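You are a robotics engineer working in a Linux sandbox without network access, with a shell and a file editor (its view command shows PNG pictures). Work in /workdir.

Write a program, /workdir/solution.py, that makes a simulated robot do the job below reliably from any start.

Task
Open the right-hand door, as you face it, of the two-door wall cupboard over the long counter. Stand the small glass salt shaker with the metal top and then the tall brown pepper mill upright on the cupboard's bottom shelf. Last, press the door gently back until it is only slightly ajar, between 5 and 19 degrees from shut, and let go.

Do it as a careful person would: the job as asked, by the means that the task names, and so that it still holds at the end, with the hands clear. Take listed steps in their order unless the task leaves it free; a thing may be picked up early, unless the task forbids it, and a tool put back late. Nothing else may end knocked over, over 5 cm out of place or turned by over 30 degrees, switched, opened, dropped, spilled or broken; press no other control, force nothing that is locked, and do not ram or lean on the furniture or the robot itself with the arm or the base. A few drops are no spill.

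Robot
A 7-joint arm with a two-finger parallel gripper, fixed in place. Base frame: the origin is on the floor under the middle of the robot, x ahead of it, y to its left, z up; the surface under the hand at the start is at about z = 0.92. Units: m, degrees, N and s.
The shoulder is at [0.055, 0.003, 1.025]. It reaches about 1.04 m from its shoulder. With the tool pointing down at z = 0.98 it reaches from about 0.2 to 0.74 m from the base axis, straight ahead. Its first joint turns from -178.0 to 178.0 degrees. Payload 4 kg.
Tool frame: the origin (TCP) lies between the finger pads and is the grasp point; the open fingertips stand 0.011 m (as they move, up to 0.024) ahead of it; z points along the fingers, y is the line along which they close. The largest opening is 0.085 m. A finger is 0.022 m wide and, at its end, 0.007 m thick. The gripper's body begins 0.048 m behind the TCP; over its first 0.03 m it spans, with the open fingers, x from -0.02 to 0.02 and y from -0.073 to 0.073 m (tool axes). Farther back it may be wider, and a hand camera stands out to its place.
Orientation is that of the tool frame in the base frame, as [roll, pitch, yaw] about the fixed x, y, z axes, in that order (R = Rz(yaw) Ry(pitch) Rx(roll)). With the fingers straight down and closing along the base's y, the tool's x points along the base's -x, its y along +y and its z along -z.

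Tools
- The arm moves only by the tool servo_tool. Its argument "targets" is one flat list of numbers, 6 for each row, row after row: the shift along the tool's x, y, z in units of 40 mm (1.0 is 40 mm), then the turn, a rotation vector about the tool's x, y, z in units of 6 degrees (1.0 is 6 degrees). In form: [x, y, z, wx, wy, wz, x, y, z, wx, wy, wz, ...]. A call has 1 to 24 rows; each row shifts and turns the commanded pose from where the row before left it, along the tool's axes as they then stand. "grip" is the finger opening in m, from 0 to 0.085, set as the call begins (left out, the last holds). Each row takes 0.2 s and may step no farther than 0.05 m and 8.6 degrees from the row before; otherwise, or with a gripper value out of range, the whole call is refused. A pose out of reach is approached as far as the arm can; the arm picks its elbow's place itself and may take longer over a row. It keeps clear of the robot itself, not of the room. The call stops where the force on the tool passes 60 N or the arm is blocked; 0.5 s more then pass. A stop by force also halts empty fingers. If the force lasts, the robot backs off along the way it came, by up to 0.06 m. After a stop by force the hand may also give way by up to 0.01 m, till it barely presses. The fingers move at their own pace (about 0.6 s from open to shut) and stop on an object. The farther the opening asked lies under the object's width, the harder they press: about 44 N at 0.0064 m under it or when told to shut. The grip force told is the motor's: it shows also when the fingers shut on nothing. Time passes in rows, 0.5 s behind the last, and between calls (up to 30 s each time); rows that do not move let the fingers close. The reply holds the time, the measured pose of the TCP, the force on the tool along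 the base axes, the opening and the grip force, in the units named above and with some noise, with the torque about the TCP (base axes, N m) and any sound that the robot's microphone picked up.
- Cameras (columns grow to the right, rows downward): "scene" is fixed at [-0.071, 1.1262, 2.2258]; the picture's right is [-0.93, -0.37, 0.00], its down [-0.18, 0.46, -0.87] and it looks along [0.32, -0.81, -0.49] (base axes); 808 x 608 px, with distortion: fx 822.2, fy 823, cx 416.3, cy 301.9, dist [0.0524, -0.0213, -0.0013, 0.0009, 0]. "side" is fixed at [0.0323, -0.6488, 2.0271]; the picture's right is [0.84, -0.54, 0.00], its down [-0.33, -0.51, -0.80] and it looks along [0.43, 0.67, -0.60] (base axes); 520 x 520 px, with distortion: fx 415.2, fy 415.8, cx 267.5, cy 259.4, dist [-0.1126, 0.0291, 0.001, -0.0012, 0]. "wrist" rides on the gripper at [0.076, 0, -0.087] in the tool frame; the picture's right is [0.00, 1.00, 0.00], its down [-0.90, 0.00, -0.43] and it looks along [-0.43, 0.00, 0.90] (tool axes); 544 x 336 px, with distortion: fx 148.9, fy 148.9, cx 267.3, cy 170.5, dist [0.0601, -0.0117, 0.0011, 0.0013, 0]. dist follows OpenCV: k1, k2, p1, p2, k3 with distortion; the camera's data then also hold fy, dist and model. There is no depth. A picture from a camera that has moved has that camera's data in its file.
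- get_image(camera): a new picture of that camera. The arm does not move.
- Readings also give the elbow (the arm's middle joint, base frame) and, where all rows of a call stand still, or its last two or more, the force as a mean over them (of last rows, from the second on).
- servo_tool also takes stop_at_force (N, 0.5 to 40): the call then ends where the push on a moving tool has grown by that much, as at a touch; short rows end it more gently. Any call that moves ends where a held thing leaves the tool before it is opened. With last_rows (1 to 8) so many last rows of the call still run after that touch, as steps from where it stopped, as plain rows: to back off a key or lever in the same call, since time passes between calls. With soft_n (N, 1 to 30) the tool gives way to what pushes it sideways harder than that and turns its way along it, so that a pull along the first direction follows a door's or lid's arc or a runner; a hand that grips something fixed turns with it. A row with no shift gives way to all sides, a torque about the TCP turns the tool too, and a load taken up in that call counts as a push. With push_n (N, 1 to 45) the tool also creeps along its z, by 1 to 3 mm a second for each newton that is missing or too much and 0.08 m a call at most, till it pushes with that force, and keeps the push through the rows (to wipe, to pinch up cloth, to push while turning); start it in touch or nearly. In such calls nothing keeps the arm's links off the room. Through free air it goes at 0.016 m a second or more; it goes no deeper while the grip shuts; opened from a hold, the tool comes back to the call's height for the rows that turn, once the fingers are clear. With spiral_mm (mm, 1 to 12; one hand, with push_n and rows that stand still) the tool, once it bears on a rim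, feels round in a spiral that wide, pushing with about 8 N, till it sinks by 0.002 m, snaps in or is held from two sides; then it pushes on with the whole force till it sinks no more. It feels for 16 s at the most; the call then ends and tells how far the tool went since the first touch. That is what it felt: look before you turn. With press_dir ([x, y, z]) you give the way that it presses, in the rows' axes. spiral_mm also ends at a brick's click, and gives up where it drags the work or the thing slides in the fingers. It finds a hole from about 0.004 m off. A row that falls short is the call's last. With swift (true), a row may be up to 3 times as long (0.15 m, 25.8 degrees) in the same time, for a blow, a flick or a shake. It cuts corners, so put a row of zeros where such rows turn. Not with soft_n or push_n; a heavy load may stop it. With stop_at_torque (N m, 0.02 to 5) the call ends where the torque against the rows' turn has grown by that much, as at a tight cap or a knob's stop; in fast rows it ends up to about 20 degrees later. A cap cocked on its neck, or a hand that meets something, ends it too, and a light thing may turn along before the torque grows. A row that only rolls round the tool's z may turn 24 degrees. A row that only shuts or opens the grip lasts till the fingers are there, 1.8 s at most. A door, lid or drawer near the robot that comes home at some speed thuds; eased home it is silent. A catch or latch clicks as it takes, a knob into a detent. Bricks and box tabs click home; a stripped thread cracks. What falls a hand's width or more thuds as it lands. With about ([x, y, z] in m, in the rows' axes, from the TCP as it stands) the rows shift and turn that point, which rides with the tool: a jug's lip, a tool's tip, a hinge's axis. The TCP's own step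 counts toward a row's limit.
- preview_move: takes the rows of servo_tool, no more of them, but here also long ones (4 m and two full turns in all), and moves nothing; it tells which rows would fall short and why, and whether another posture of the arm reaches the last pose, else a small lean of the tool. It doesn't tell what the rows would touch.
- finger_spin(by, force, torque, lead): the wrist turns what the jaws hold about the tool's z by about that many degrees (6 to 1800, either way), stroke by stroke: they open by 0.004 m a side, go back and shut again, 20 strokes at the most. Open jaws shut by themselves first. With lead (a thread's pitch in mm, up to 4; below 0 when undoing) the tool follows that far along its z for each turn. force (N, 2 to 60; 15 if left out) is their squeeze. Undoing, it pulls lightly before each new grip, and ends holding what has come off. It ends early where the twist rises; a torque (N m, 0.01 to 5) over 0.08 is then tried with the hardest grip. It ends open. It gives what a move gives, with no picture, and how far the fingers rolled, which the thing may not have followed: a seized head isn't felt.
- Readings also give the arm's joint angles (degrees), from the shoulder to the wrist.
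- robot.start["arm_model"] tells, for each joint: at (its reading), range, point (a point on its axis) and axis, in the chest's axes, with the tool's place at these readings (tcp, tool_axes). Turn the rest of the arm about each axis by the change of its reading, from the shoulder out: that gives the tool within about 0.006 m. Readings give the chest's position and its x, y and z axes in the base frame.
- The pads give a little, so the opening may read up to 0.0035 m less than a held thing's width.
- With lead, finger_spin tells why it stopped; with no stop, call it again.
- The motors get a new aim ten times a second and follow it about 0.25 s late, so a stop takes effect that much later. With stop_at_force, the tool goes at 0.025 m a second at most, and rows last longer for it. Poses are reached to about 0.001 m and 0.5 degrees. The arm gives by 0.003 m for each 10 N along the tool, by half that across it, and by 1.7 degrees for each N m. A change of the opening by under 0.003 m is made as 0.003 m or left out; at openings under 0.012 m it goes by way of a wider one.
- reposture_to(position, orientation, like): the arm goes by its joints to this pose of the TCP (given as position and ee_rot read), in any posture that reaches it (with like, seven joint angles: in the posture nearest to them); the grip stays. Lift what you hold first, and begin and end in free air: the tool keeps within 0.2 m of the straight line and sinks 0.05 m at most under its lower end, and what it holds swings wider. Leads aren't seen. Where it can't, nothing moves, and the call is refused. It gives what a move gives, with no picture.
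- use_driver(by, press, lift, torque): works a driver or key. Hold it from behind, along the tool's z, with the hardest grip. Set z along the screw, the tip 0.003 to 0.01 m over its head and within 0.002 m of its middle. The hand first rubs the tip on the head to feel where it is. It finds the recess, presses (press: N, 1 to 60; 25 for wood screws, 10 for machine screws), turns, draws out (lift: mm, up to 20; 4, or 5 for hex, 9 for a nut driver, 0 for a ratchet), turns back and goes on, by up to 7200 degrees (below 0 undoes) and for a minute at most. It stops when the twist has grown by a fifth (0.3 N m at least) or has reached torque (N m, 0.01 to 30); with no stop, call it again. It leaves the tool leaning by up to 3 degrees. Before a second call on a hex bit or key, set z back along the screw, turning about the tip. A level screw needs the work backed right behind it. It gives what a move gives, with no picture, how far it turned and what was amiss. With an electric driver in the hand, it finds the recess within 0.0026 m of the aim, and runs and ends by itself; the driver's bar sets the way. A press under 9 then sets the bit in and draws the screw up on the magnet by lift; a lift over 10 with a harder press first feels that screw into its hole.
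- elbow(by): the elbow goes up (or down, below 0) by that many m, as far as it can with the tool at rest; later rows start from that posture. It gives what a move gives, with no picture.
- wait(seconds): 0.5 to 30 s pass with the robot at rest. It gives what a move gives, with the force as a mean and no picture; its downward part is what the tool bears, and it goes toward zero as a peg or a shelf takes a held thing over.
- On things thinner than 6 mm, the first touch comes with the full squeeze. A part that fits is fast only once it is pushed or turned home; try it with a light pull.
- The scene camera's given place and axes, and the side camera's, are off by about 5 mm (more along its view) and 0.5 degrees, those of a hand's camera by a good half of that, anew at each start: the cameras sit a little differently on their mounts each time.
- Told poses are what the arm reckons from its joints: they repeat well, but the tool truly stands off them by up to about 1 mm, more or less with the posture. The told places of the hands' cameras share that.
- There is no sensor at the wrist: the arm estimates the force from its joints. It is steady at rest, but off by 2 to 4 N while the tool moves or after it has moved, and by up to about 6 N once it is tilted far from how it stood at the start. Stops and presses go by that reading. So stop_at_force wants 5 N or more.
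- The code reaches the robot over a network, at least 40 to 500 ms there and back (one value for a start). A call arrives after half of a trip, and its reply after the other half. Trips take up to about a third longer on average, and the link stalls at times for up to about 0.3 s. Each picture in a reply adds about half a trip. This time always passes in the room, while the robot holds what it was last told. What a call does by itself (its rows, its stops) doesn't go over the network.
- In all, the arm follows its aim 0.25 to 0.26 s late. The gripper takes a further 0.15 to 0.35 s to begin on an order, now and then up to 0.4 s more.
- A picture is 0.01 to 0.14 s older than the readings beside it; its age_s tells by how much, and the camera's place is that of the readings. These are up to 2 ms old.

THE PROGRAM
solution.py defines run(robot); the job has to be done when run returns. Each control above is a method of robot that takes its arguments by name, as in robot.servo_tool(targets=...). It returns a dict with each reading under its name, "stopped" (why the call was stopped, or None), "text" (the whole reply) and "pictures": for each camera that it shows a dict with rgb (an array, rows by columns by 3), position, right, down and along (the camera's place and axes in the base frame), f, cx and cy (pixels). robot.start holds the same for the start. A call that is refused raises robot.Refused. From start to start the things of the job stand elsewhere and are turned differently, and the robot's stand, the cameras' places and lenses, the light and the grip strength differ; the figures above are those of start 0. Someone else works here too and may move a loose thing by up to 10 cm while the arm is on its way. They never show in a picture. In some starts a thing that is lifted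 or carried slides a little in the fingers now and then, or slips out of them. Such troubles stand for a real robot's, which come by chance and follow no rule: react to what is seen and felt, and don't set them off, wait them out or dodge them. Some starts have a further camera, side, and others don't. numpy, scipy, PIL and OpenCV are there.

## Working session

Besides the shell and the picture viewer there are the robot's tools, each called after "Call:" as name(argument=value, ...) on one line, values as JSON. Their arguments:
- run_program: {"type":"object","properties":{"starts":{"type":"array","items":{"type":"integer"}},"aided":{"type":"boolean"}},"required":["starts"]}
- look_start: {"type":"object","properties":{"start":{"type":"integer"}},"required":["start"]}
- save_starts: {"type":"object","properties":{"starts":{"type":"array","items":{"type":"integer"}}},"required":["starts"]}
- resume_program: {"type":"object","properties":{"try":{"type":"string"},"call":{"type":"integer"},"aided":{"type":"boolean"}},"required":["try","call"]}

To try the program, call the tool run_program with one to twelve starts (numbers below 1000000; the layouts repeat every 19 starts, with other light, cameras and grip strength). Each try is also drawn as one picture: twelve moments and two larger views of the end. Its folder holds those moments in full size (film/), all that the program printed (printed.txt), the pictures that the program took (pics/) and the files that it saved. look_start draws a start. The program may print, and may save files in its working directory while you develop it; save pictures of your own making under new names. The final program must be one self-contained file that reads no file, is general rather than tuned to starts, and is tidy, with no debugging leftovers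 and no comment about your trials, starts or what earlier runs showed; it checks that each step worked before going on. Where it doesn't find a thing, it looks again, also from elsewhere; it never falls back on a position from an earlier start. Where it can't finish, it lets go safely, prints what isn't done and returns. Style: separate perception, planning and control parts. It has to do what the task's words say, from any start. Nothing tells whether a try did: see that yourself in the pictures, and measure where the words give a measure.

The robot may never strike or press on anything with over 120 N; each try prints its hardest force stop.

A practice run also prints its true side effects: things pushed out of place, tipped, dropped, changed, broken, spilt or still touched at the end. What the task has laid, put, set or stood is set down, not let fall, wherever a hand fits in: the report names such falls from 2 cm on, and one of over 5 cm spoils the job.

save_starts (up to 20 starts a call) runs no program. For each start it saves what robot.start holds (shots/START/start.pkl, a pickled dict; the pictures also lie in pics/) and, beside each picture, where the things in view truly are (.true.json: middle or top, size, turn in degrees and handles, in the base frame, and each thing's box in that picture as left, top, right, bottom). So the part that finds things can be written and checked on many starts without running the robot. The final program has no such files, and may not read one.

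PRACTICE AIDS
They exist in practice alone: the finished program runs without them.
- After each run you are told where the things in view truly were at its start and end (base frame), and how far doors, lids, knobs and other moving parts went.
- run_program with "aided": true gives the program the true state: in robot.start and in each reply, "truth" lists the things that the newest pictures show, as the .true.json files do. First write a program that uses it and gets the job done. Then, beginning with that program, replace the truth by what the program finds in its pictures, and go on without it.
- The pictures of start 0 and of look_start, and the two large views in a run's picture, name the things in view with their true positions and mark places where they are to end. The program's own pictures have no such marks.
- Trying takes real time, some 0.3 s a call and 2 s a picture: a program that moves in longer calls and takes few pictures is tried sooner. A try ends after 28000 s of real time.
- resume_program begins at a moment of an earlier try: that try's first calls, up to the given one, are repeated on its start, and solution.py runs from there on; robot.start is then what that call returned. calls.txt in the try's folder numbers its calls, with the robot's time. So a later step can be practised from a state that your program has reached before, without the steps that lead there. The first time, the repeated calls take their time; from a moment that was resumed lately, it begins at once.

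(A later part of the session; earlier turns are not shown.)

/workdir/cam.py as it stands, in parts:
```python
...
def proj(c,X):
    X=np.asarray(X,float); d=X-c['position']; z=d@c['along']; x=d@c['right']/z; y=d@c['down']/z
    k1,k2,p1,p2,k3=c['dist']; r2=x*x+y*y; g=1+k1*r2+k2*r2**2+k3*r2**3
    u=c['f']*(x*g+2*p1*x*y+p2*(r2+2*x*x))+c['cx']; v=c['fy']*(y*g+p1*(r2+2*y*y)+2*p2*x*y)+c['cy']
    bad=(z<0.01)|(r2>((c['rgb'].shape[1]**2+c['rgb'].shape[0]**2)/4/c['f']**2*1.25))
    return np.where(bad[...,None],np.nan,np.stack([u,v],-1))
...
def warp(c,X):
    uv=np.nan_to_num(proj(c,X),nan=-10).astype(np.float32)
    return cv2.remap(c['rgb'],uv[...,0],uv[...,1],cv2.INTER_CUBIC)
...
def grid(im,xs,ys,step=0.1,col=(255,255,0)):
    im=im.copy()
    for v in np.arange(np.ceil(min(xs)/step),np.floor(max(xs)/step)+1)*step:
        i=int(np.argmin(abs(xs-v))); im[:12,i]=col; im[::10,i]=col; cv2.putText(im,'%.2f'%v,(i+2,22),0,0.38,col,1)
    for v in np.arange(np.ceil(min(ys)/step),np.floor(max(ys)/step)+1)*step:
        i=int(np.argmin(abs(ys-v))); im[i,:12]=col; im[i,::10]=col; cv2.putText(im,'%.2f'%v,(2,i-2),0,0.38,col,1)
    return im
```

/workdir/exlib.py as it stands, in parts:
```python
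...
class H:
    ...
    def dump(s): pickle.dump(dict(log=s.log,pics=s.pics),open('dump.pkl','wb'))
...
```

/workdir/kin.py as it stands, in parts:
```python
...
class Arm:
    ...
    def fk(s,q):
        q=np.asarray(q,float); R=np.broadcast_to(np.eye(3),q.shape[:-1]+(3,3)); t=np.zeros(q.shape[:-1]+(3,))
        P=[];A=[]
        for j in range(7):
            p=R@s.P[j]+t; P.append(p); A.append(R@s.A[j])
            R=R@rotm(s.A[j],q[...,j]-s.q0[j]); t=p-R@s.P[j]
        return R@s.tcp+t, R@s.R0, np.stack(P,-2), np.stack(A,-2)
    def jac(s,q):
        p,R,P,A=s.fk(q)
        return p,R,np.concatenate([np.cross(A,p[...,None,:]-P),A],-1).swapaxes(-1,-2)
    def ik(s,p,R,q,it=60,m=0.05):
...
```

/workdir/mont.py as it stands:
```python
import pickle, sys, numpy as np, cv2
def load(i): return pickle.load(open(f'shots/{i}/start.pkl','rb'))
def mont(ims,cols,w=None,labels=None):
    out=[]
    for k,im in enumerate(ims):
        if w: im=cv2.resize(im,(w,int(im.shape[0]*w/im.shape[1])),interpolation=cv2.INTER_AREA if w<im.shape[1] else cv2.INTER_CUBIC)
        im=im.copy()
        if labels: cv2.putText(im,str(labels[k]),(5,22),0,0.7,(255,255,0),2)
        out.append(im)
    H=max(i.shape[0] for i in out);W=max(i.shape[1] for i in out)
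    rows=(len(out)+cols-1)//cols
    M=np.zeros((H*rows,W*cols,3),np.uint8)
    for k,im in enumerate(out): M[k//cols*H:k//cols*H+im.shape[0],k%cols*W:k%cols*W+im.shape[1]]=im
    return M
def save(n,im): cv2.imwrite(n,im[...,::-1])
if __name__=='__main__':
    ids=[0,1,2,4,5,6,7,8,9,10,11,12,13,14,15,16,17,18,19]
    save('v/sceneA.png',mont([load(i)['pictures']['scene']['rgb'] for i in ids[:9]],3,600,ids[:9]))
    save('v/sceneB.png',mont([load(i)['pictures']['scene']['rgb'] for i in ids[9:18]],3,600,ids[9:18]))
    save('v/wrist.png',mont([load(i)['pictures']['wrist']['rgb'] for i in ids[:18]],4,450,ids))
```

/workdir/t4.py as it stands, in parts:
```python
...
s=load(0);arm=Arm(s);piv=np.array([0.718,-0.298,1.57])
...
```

```bash
cd /workdir; head -32 runs/004_start0/printed.txt | cut -c1-250; python3 - <<'E'
from cam import *
D=pickle.load(open('runs/004_start0/dump.pkl','rb'))
W=[p for c,p,o in D['pics'] if c=='wrist']
print(len(W))
save('v/a.png',mont([W[i]['rgb'] for i in [0,1,2,3,5,10,14,15,16,17,18,19]],3,labels=[0,1,2,3,5,10,14,15,16,17,18,19]))
print(D['log'][-1][1]['truth'])
E
```

```text
want [-117.   -14.7  -75.9   82.4  -21.    77.1 -102.1] [ 0.4657 -0.1342  1.2071]
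repo t 2.7 [0.466, -0.1345, 1.2071] [-157.9, 11.4, -138.6] F [-1.5, 1.4, -1.1] T [-0.4, -0.2, -0.18] gap 0.0851 0.1 q [-116.8, -14.1, -76.3, 82.4, -20.6, 76.9, -102.4] None []
want [-114.8   -4.1  -78.2   74.9  -17.6   57.3  -68. ] [ 0.5386 -0.217   1.3318]
repo t 5.1 [0.5383, -0.2169, 1.3322] [-129.9, -4.0, -107.5] F [-2.4, 2.0, -3.2] T [-0.36, -0.43, -0.3] gap 0.0851 0.1 q [-111.6, -3.0, -77.1, 74.8, -14.8, 56.9, -70.0] None []
want [-92.3   9.2 -87.3  66.6 -31.8  32.1 -27.8] [ 0.636  -0.0349  1.5512]
repo t 8.0 [0.6363, -0.0348, 1.5514] [-92.6, -24.1, -76.9] F [-3.6, 1.5, -3.3] T [0.06, -0.52, -0.27] gap 0.0851 0.1 q [-91.5, 9.1, -86.4, 66.4, -32.2, 32.4, -27.7] None []
want [-73.   21.3 -97.5  58.4 -48.8   7.3  14.5] [0.6042 0.0015 1.7408]
repo t 10.8 [0.6047, 0.0009, 1.7408] [-55.3, -29.6, -89.7] F [-4.9, 0.8, -2.6] T [0.0, -0.08, -0.51] gap 0.0851 0.1 q [-72.7, 21.5, -97.6, 58.3, -47.5, 7.2, 13.5] None []
want [-64.3  19.6 -95.8  60.2 -50.3   8.4  11.6] [0.6012 0.1059 1.7226]
repo t 11.9 [0.601, 0.1058, 1.7224] [-58.7, -29.0, -77.4] F [-4.5, 0.9, -3.5] T [0.22, -0.33, -0.63] gap 0.0851 0.0 q [-64.3, 19.8, -96.1, 60.3, -48.7, 8.1, 10.4] None []
want [-56.   17.7 -93.9  62.2 -53.    9.6   9.7] [0.5788 0.2068 1.7034]
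repo t 13.1 [0.5789, 0.2069, 1.7034] [-62.1, -28.2, -65.3] F [-2.9, 1.8, -1.5] T [0.15, -0.27, -0.73] gap 0.0851 0.0 q [-55.8, 18.0, -94.4, 62.0, -49.9, 9.4, 7.3] None []
want [-11.9   2.3 -54.3  76.8 -11.8  19.6 -10.3] [0.5062 0.4227 1.4713]
repo t 15.8 [0.5061, 0.4229, 1.4715] [-107.3, -65.0, -27.7] F [-2.5, 0.8, -2.0] T [0.34, -0.27, -0.36] gap 0.0851 0.1 q [-12.5, 2.5, -54.9, 76.7, -11.5, 19.6, -10.6] None []
want [ 31.9 -13.3 -14.1  91.6  26.4  29.7 -27.9] [0.4427 0.3278 1.4168]
repo t 18.5 [0.4427, 0.3279, 1.4165] [171.5, -75.2, 40.6] F [-2.6, 2.6, -3.0] T [0.19, -0.46, -0.58] gap 0.0851 0.0 q [30.7, -13.4, -14.8, 91.7, 24.9, 29.4, -26.5] None []
want [ 43.4 -22.9   0.5  95.4  49.6  36.9 -41.9] [0.4552 0.1751 1.4665]
repo t 20.3 [0.4549, 0.1746, 1.4662] [145.7, -80.9, 50.3] F [-2.1, 1.0, -3.1] T [0.04, -0.47, -0.24] gap 0.0851 0.0 q [41.0, -23.0, -0.5, 95.4, 47.4, 35.9, -40.1] None []
want [ 56.2 -32.5  15.7  99.1  74.4  44.3 -57.3] [ 0.47 -0.    1.5 ]
repo t 22.3 [0.47, -0.0002, 1.4998] [-14.2, -90.0, -165.8] F [-3.3, 1.1, -2.9] T [0.0, -0.29, -0.29] gap 0.0851 0.1 q [52.9, -32.0, 15.1, 98.9, 71.8, 42.0, -55.9] None []
line t 24.0 [0.4796, 0.0652, 1.57] [-0.4, -70.3, -179.7] F [-4.2, 0.9, -3.9] T [0.0, -0.52, -0.29] gap 0.0851 0.0 q [42.8, -23.8, 7.5, 103.4, 112.8, 35.5, -100.5] None []
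line t 25.7 [0.5497, 0.0648, 1.5703] [96.4, -89.9, 83.5] F [-3.2, -0.4, -3.5] T [-0.08, -0.67, -0.09] gap 0.0851 0.0 q [61.2, -15.5, 24.3, 77.8, 64.4, 42.5, -48.8] None []
line t 26.9 [0.6198, 0.0638, 1.5707] [104.6, -89.9, 75.2] F [-3.3, 0.8, -3.9] T [-0.1, -0.69, -0.22] gap 0.0453 0.1 q [63.9, -7.0, 40.8, 71.3, 49.0, 31.8, -39.2] None []
line t 28.6 [0.678, 0.064, 1.5705] [94.2, -89.9, 85.7] F [-4.4, 0.9, -3.5] T [-0.14, -0.57, -0.13] gap 0.0453 0.1 q [59.1, 3.7, 53.6, 64.0, 13.8, 24.7, -15.3] None []
grip t 30.2 [0.6778, 0.0634, 1.5702] [70.0, -90.0, 109.9] F [-3.8, -0.9, -3.2] T [0.01, -0.93, -0.11] gap 0.0115 44.3 q [59.1, 3.7, 53.6, 64.1, 13.7, 24.7, -15.4] None []
arc0 t 31.9 [0.6183, 0.0518, 1.5706] [6.1, -89.8, 175.7] F [-1.9, -0.9, -1.8] T [0.29, -0.63, -0.31] gap 0.0113 43.3 q [61.8, -8.6, 41.1, 72.4, 43.0, 28.7, -33.2] None []
9.5
arc10 t 33.6 [0.5578, 0.0294, 1.5708] [88.8, -90.0, 95.7] F [-1.9, -2.0, -2.5] T [0.35, -0.73, 0.06] gap 0.0115 44.0 q [60.1, -18.7, 31.4, 78.1, 50.0, 33.9, -33.9] None []
19.5
arc20 t 35.3 [0.5027, -0.0036, 1.5708] [-56.7, -90.0, -116.7] F [-2.1, 0.3, -0.2] T [-0.02, -0.41, -0.11] gap 0.0115 43.8 q [58.5, -27.5, 25.7, 81.6, 49.9, 38.6, -29.7] None []
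29.7
arc30 t 37.0 [0.4558, -0.0438, 1.5708] [-16.0, -90.0, -155.7] F [-3.7, 2.7, -3.0] T [0.06, -0.52, -0.17] gap 0.0113 43.9 q [60.4, -35.6, 23.0, 82.2, 49.3, 44.7, -24.1] None []
20
[{'name': 'right pantry cupboard door', 'centre': [0.519, -0.29, 1.818], 'handles': [[0.356, -0.336, 1.57]], 'moves': 'turns', 'axis': [0.0, 0.0, 1.0], 'pivot': [0.718, -0.298, 1.82], 'now': 89.9, 'shut_open': [0.0, 108.0]}, {'name': 'salt shaker', 'centre': [0.493, -0.118, 0.964], 'size': [0.042, 0.042, 0.088], 'yaw': -49.0, 'tilt': 0, 'foot_top_z': [0.92, 1.008]}, {'name': 'bottom pantry cupboard shelf', 'top': [0.89, 0.1, 1.478], 'size': [0.756, 0.274], 'yaw': -90.0}, {'name': 'pepper mill', 'centre': [0.324, -0.163, 1.01], 'size': [0.056, 0.056, 0.18], 'yaw': -75.0, 'tilt': 0, 'foot_top_z': [0.92, 1.1]}, {'name': 'can of tomatoes', 'centre': [0.83, -0.07, 1.767], 'size': [0.075, 0.075, 0.11], 'yaw': -84.0, 'tilt': 0, 'foot_top_z': [1.712, 1.822]}, {'name': 'left pantry cupboard door', 'centre': [0.727, 0.299, 1.818], 'handles': [[0.68, 0.137, 1.57]], 'moves': 'turns', 'axis': [0.0, 0.0, -1.0], 'pivot': [0.718, 0.499, 1.82], 'now': 0.0, 'shut_open': [0.0, 108.0]}, {'name': 'mustard jar', 'centre': [0.94, -0.2, 1.755], 'size': [0.06, 0.06, 0.086], 'yaw': -90.0, 'tilt': 0, 'foot_top_z': [1.712, 1.798]}, {'name': 'lid', 'centre': [0.94, -0.2, 1.795], 'size': [0.051, 0.051, 0.013], 'yaw': -90.0, 'tilt': 0, 'foot_top_z': [1.788, 1.801]}]
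```

View /workdir/v/a.png

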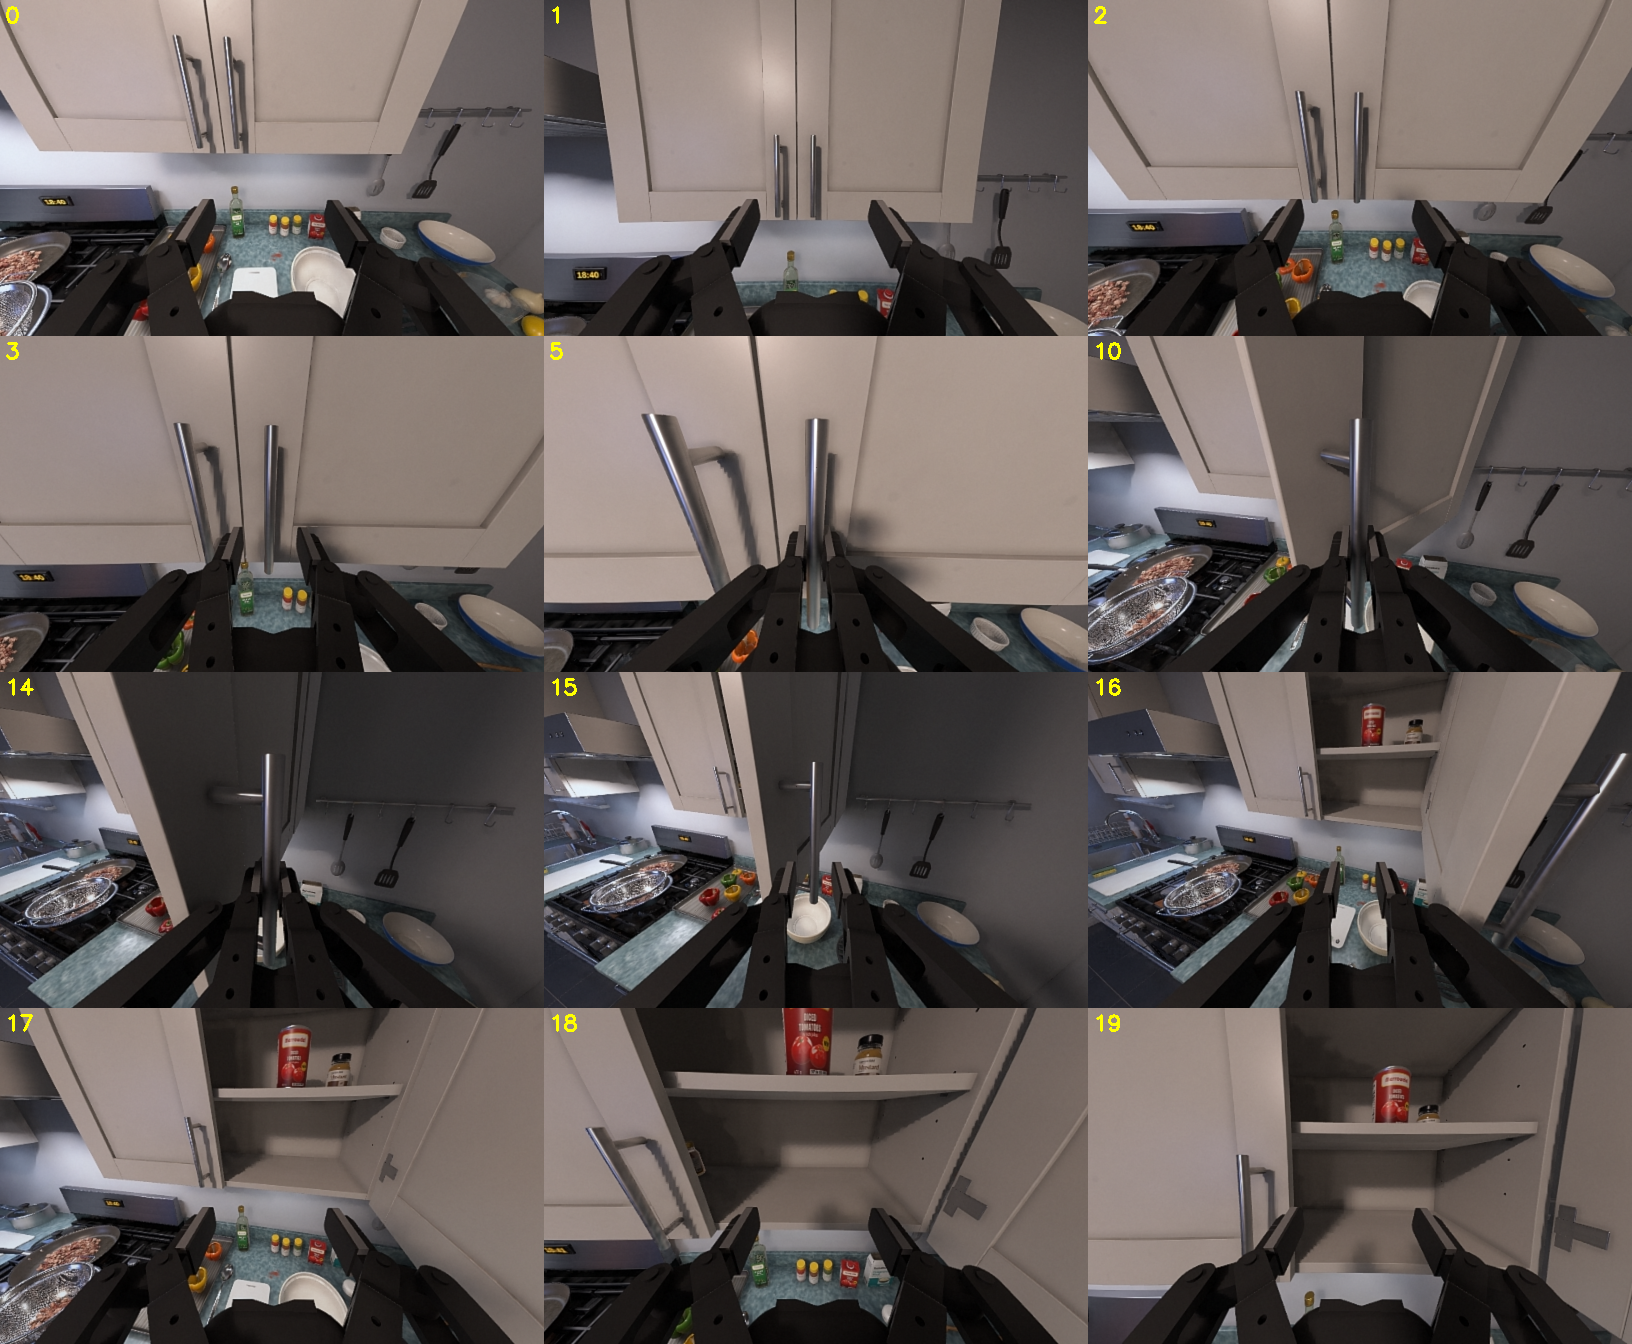

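View /workdir/runs/004_start0/film.png

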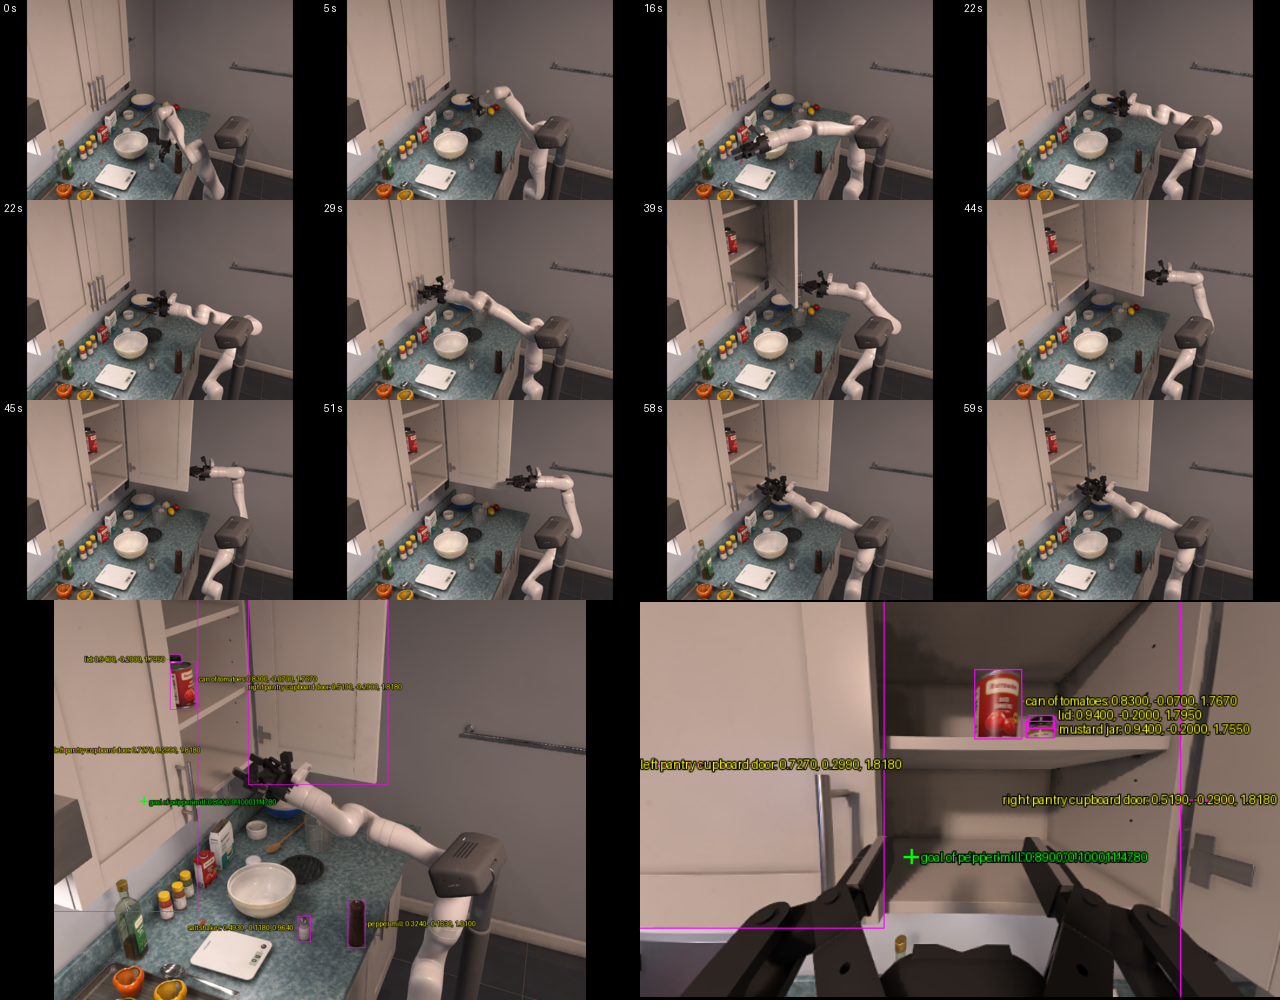

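```bash
cd /workdir; cat > t5.py <<'E'
from kin import *
from mont import load
import pickle,sys
np.set_printoptions(precision=3,suppress=True,linewidth=200)
arm=Arm(load(0))
L=pickle.load(open('runs/004_start0/dump.pkl','rb'))['log']
for (t0,a),(t1,b) in zip(L,L[1:]):
    if t1 in('pic','repo','grip'): continue
    q=np.radians(a['joint angles']); qb=np.radians(b['joint angles']); p0,R0,_,_=arm.fk(q); p1,R1,P1,_=arm.fk(qb)
    v=Rot.from_matrix(R0.T@R1).as_rotvec()
    for k in np.linspace(0,1,11)[1:]: q,e=arm.ik(p0+k*(p1-p0),R0@Rot.from_rotvec(v*k).as_matrix(),q,it=5)
    J=arm.jac(qb)[2]
    print(t1,np.degrees(qb).round(0),np.degrees(qb-q).round(1),P1[3],P1[3]-arm.fk(q)[2][3],np.linalg.svd(J)[1][-1].round(3),round(b['t']-a['t'],1))
E
python3 t5.py
```

```text
Traceback (most recent call last):
  File "/workdir/t5.py", line 9, in <module>
    q=np.radians(a['joint angles']); qb=np.radians(b['joint angles']); p0,R0,_,_=arm.fk(q); p1,R1,P1,_=arm.fk(qb)
                 ~^^^^^^^^^^^^^^^^
KeyError: 'joint angles'
```

```bash
cd /workdir; sed -i "s/^for (t0,a)/print([x for x in L if x[0]=='pic'][0][1].keys()); L=[x for x in L if x[0]!='pic']\nfor (t0,a)/" t5.py; python3 t5.py
```

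```text
dict_keys(['stopped', 'text', 'taken', 'truth'])
line [  43.  -24.    7.  103.  113.   36. -101.] [-1.3  0.1 -0.6 -0.  -0.  -0.7 -0.5] [-0.06  -0.119  1.41 ] [-0.002  0.003  0.   ] 0.109 1.7
line [ 61. -16.  24.  78.  64.  42. -49.] [ 8.2 -1.   4.3  0.1  4.7  2.7 -2.2] [ 0.012 -0.099  1.431] [ 0.01  -0.013 -0.002] 0.115 1.7
line [ 64.  -7.  41.  71.  49.  32. -39.] [-1.4  0.2 -1.  -0.  -0.7 -0.2  0.4] [ 0.045 -0.045  1.443] [-0.001  0.002  0.   ] 0.07 1.2
line [ 59.   4.  54.  64.  14.  25. -15.] [-1.  -0.1 -1.1 -0.   0.4  0.  -0.3] [0.083 0.024 1.444] [ 0.    -0.001  0.   ] 0.046 1.7
arc0 [ 62.  -9.  41.  72.  43.  29. -33.] [-0.9  0.1 -0.6 -0.  -0.6 -0.2  0.4] [ 0.038 -0.055  1.442] [-0.     0.001  0.   ] 0.068 1.7
arc10 [ 60. -19.  31.  78.  50.  34. -34.] [ 0.8 -0.2  0.3  0.   0.8  0.3 -0.5] [-0.    -0.117  1.425] [ 0.001 -0.002 -0.   ] 0.105 1.7
arc20 [ 58. -28.  26.  82.  50.  39. -30.] [-0.6  0.1 -0.1 -0.  -0.7 -0.3  0.4] [-0.035 -0.167  1.399] [-0.001  0.002  0.   ] 0.133 1.7
arc30 [ 60. -36.  23.  82.  49.  45. -24.] [ 0.6 -0.1 -0.1 -0.   0.8  0.4 -0.5] [-0.055 -0.214  1.368] [ 0.002 -0.002 -0.001] 0.151 1.7
arc40 [ 63. -43.  22.  80.  46.  51. -16.] [-0.5  0.1  0.2  0.  -0.7 -0.3  0.4] [-0.067 -0.257  1.333] [-0.002  0.002  0.001] 0.159 1.7
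arc50 [ 66. -49.  21.  76.  45.  58.  -8.] [ 0.3 -0.1 -0.2 -0.   0.5  0.2 -0.3] [-0.066 -0.291  1.302] [ 0.001 -0.001 -0.   ] 0.157 1.6
arc60 [ 69. -53.  22.  68.  43.  66.   2.] [-0.5  0.1  0.4  0.  -0.8 -0.3  0.4] [-0.057 -0.314  1.28 ] [-0.002  0.001  0.001] 0.147 1.7
arc70 [ 73. -55.  22.  56.  43.  75.  11.] [ 0.3 -0.1 -0.5 -0.   0.7  0.3 -0.3] [-0.033 -0.329  1.27 ] [ 0.002 -0.001 -0.001] 0.126 1.7
arc80 [ 79. -53.  25.  39.  42.  84.  22.] [-0.2  0.1  0.5  0.  -0.7 -0.2  0.2] [ 0.001 -0.331  1.278] [-0.001  0.001  0.   ] 0.09 1.6
line [ 74. -52.  23.  30.  39.  93.  26.] [-0.2  0.   0.5  0.  -0.6 -0.1  0.1] [-0.024 -0.319  1.286] [-0.001  0.     0.   ] 0.07 1.2
line [ 65. -55.  16.  63.  36.  76.   6.] [ 0.3 -0.1 -0.3 -0.   0.5  0.2 -0.3] [-0.081 -0.315  1.266] [ 0.002 -0.001 -0.   ] 0.141 1.6
line [ 65. -37.  26.  73.  43.  50. -13.] [-0.2  0.1  0.1  0.  -0.4 -0.1  0.2] [-0.04  -0.228  1.364] [-0.001  0.001  0.   ] 0.145 2.2
line [ 79. -21.  56.  66.  43.  37. -18.] [-0.2  0.1  0.   0.  -0.4 -0.1  0.2] [ 0.041 -0.145  1.42 ] [-0.     0.001  0.   ] 0.092 1.7
line [  6.  -8.   5.  89.  -4. -10.   5.] [ 40.8   0.3  31.9   0.9 -34.9   2.   41.9] [-0.001 -0.012  1.441] [-0.002 -0.045  0.001] 0.047 4.0
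```

```bash
cd /workdir; cat > t6.py <<'E'
from cam import *
from kin import *
arm=Arm(load(0))
def hand(g):
    a=(0.085-g)/2; d=np.sqrt(0.0575**2-(0.037-a)**2)-0.044
    side=[[g/2+.002,d+.002,.011],[g/2+.005,d-.018,.013],[g/2+.019,d-.04,.016],[.042+.2*g,-.058,.017],[.057,-.08,.017]]
    return np.array([[0,s*y,z,r] for y,z,r in side for s in(1,-1)]+[[0,0,-.075,.036],[0,0,-.11,.04],[0,0,-.155,.04],[0,0,-.2,.04],[0,0,-.25,.042],[.078,0,-.095,.03],[.055,.02,-.155,.028],[.055,-.02,-.155,.028]])
def sph(q,g):
    p,R,P,A=arm.fk(q); S,E,W=P[1],P[3],P[5]; T=hand(g)
    X=np.concatenate([S+np.array([0,.25,.5,.75,1])[:,None]*(E-S),E+np.array([.25,.5,.75,1])[:,None]*(W-E),p+T[:,:3]@R.T])
    return X,np.r_[.065,.055,.05,.055,.065,.052,.045,.045,.052,T[:,3]]
def draw(c,q,g,S=3):
    im=cv2.resize(c['rgb'],None,fx=S,fy=S,interpolation=cv2.INTER_CUBIC); im=(255*(im/255.)**0.6).astype(np.uint8)
    X,r=sph(q,g); uv=proj(c,X); z=(X-c['position'])@c['along']
    for (u,v),rr in zip(uv,r*c['f']/z): cv2.circle(im,(int(u*S+1),int(v*S+1)),int(rr*S),(0,255,0),1,cv2.LINE_AA)
    u,v=(uv[4:].max(0)+uv[4:].min(0))/2*S; u=int(np.clip(u-450,0,im.shape[1]-900));v=int(np.clip(v-300,0,im.shape[0]-600)); return im[v:v+600,u:u+900]
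D=pickle.load(open('runs/004_start0/dump.pkl','rb'))
L=D['log']; ims=[];k=0
for t,o in L:
    if t!='pic': last=o; continue
    c,p,_=D['pics'][k];k+=1
    if c=='scene': ims.append(draw(p,np.radians(last['joint angles']),last['finger_gap']))
ims=ims[:2]
for i in [6,1]: s=load(i); ims.append(draw(s['pictures']['scene'],np.radians(s['joint angles']),.085))
save('v/a.png',mont(ims,2))
E
python3 t6.py
```

```text
(no output)
```

View /workdir/v/a.png

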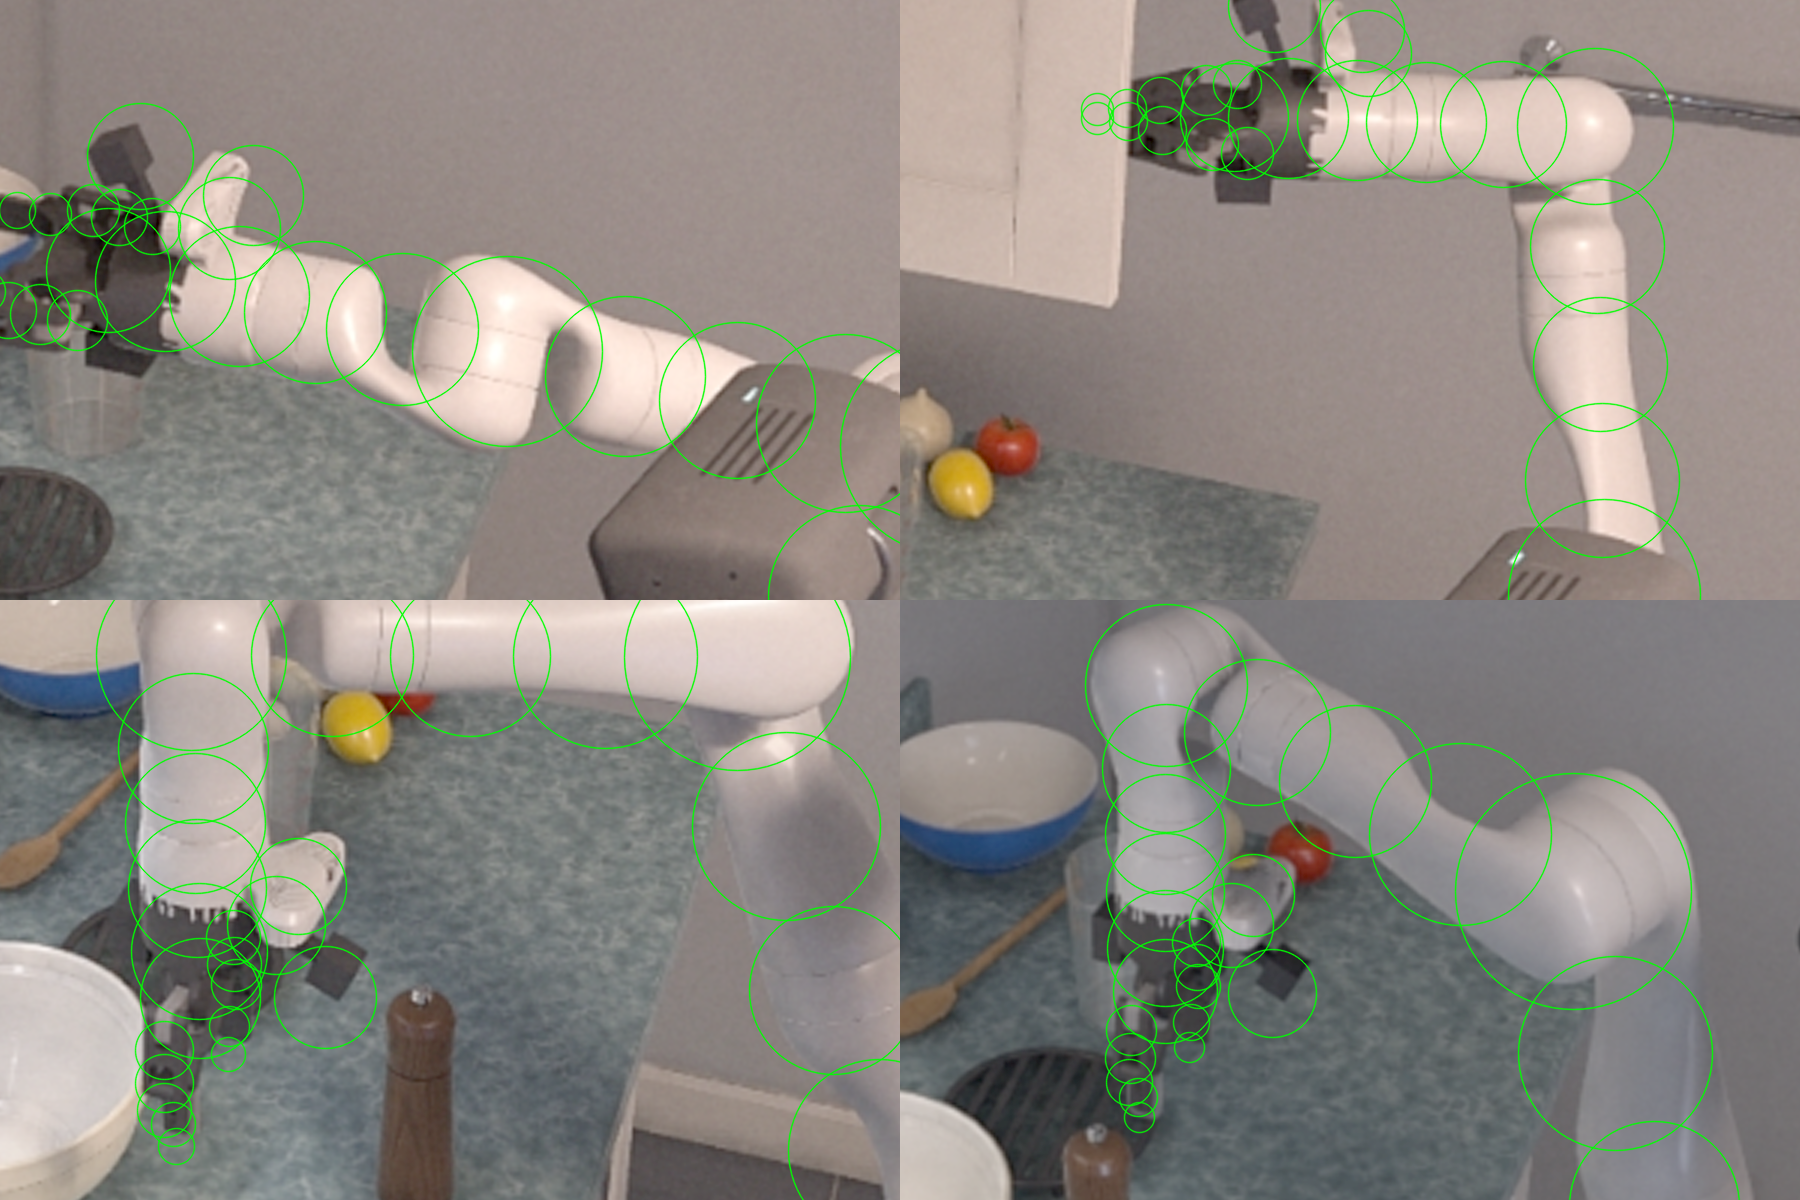

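Call:
save_starts(starts=[20,21,23,24,25,26,27,28,29,30,31,32,33,34,35,36,37,38,39,40])

```text
shots/20: start.pkl, pics/000_scene.true.json, pics/000_wrist.true.json, pics/000_side.true.json
shots/21: start.pkl, pics/000_scene.true.json, pics/000_wrist.true.json, pics/000_side.true.json
shots/23: start.pkl, pics/000_scene.true.json, pics/000_wrist.true.json, pics/000_side.true.json
shots/24: start.pkl, pics/000_scene.true.json, pics/000_wrist.true.json, pics/000_side.true.json
shots/25: start.pkl, pics/000_scene.true.json, pics/000_wrist.true.json, pics/000_side.true.json
shots/26: start.pkl, pics/000_scene.true.json, pics/000_wrist.true.json, pics/000_side.true.json
shots/27: start.pkl, pics/000_scene.true.json, pics/000_wrist.true.json, pics/000_side.true.json
shots/28: start.pkl, pics/000_scene.true.json, pics/000_wrist.true.json, pics/000_side.true.json
shots/29: start.pkl, pics/000_scene.true.json, pics/000_wrist.true.json, pics/000_side.true.json
shots/30: start.pkl, pics/000_scene.true.json, pics/000_wrist.true.json, pics/000_side.true.json
shots/31: start.pkl, pics/000_scene.true.json, pics/000_wrist.true.json, pics/000_side.true.json
shots/32: start.pkl, pics/000_scene.true.json, pics/000_wrist.true.json, pics/000_side.true.json
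shots/33: start.pkl, pics/000_scene.true.json, pics/000_wrist.true.json, pics/000_side.true.json
shots/34: start.pkl, pics/000_scene.true.json, pics/000_wrist.true.json, pics/000_side.true.json
shots/35: start.pkl, pics/000_scene.true.json, pics/000_wrist.true.json, pics/000_side.true.json
shots/36: start.pkl, pics/000_scene.true.json, pics/000_wrist.true.json, pics/000_side.true.json
shots/37: start.pkl, pics/000_scene.true.json, pics/000_wrist.true.json, pics/000_side.true.json
shots/38: start.pkl, pics/000_scene.true.json, pics/000_wrist.true.json, pics/000_side.true.json
shots/39: start.pkl, pics/000_scene.true.json, pics/000_wrist.true.json, pics/000_side.true.json
shots/40: start.pkl, pics/000_scene.true.json, pics/000_wrist.true.json, pics/000_side.true.json
```

```bash
cd /workdir; cat > t7.py <<'E'
from cam import *
from kin import *
arm=Arm(load(0))
zs=np.arange(0.04,-0.40,-0.0006); xs=np.arange(0.12,-0.09,-0.0006); Z,X=np.meshgrid(zs,xs)
def view(c,q):
    p,R,_,_=arm.fk(q); d=R.T@(c['position']-p+R[:,2]*.12); d/=np.linalg.norm(d)
    im=warp(c,p+X[...,None]*R[:,0]+Z[...,None]*R[:,2]); im=(255*(im/255.)**0.5).astype(np.uint8)
    return d,grid(im,zs,xs,0.04)
out=[]
for i in [0,1,2,4,5,6,7,8,9,10,11,12,13,14,15,16,17,18,19,20,21]+list(range(23,41)):
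    s=load(i)
    for n in ['scene','side']:
        d,im=view(s['pictures'][n],np.radians(s['joint angles'])); out.append((abs(d[0])+0.2*abs(d[2]),d,im,i,n))
out.sort(key=lambda x:x[0])
for o in out[:6]: print(o[1],o[3:])
save('v/a.png',mont([o[2] for o in out[:6]],2))
E
python3 t7.py
```

```text
[-0.00209412  0.81231118 -0.58322051] (38, 'scene')
[ 0.01130188  0.81497158 -0.5793907 ] (27, 'side')
[ 0.01278019  0.77504104 -0.63178165] (17, 'side')
[-0.01718986  0.76577356 -0.64288052] (23, 'scene')
[ 0.05242583  0.8816679  -0.46894908] (31, 'side')
[ 0.04046033 -0.8162122  -0.57633377] (11, 'side')
```

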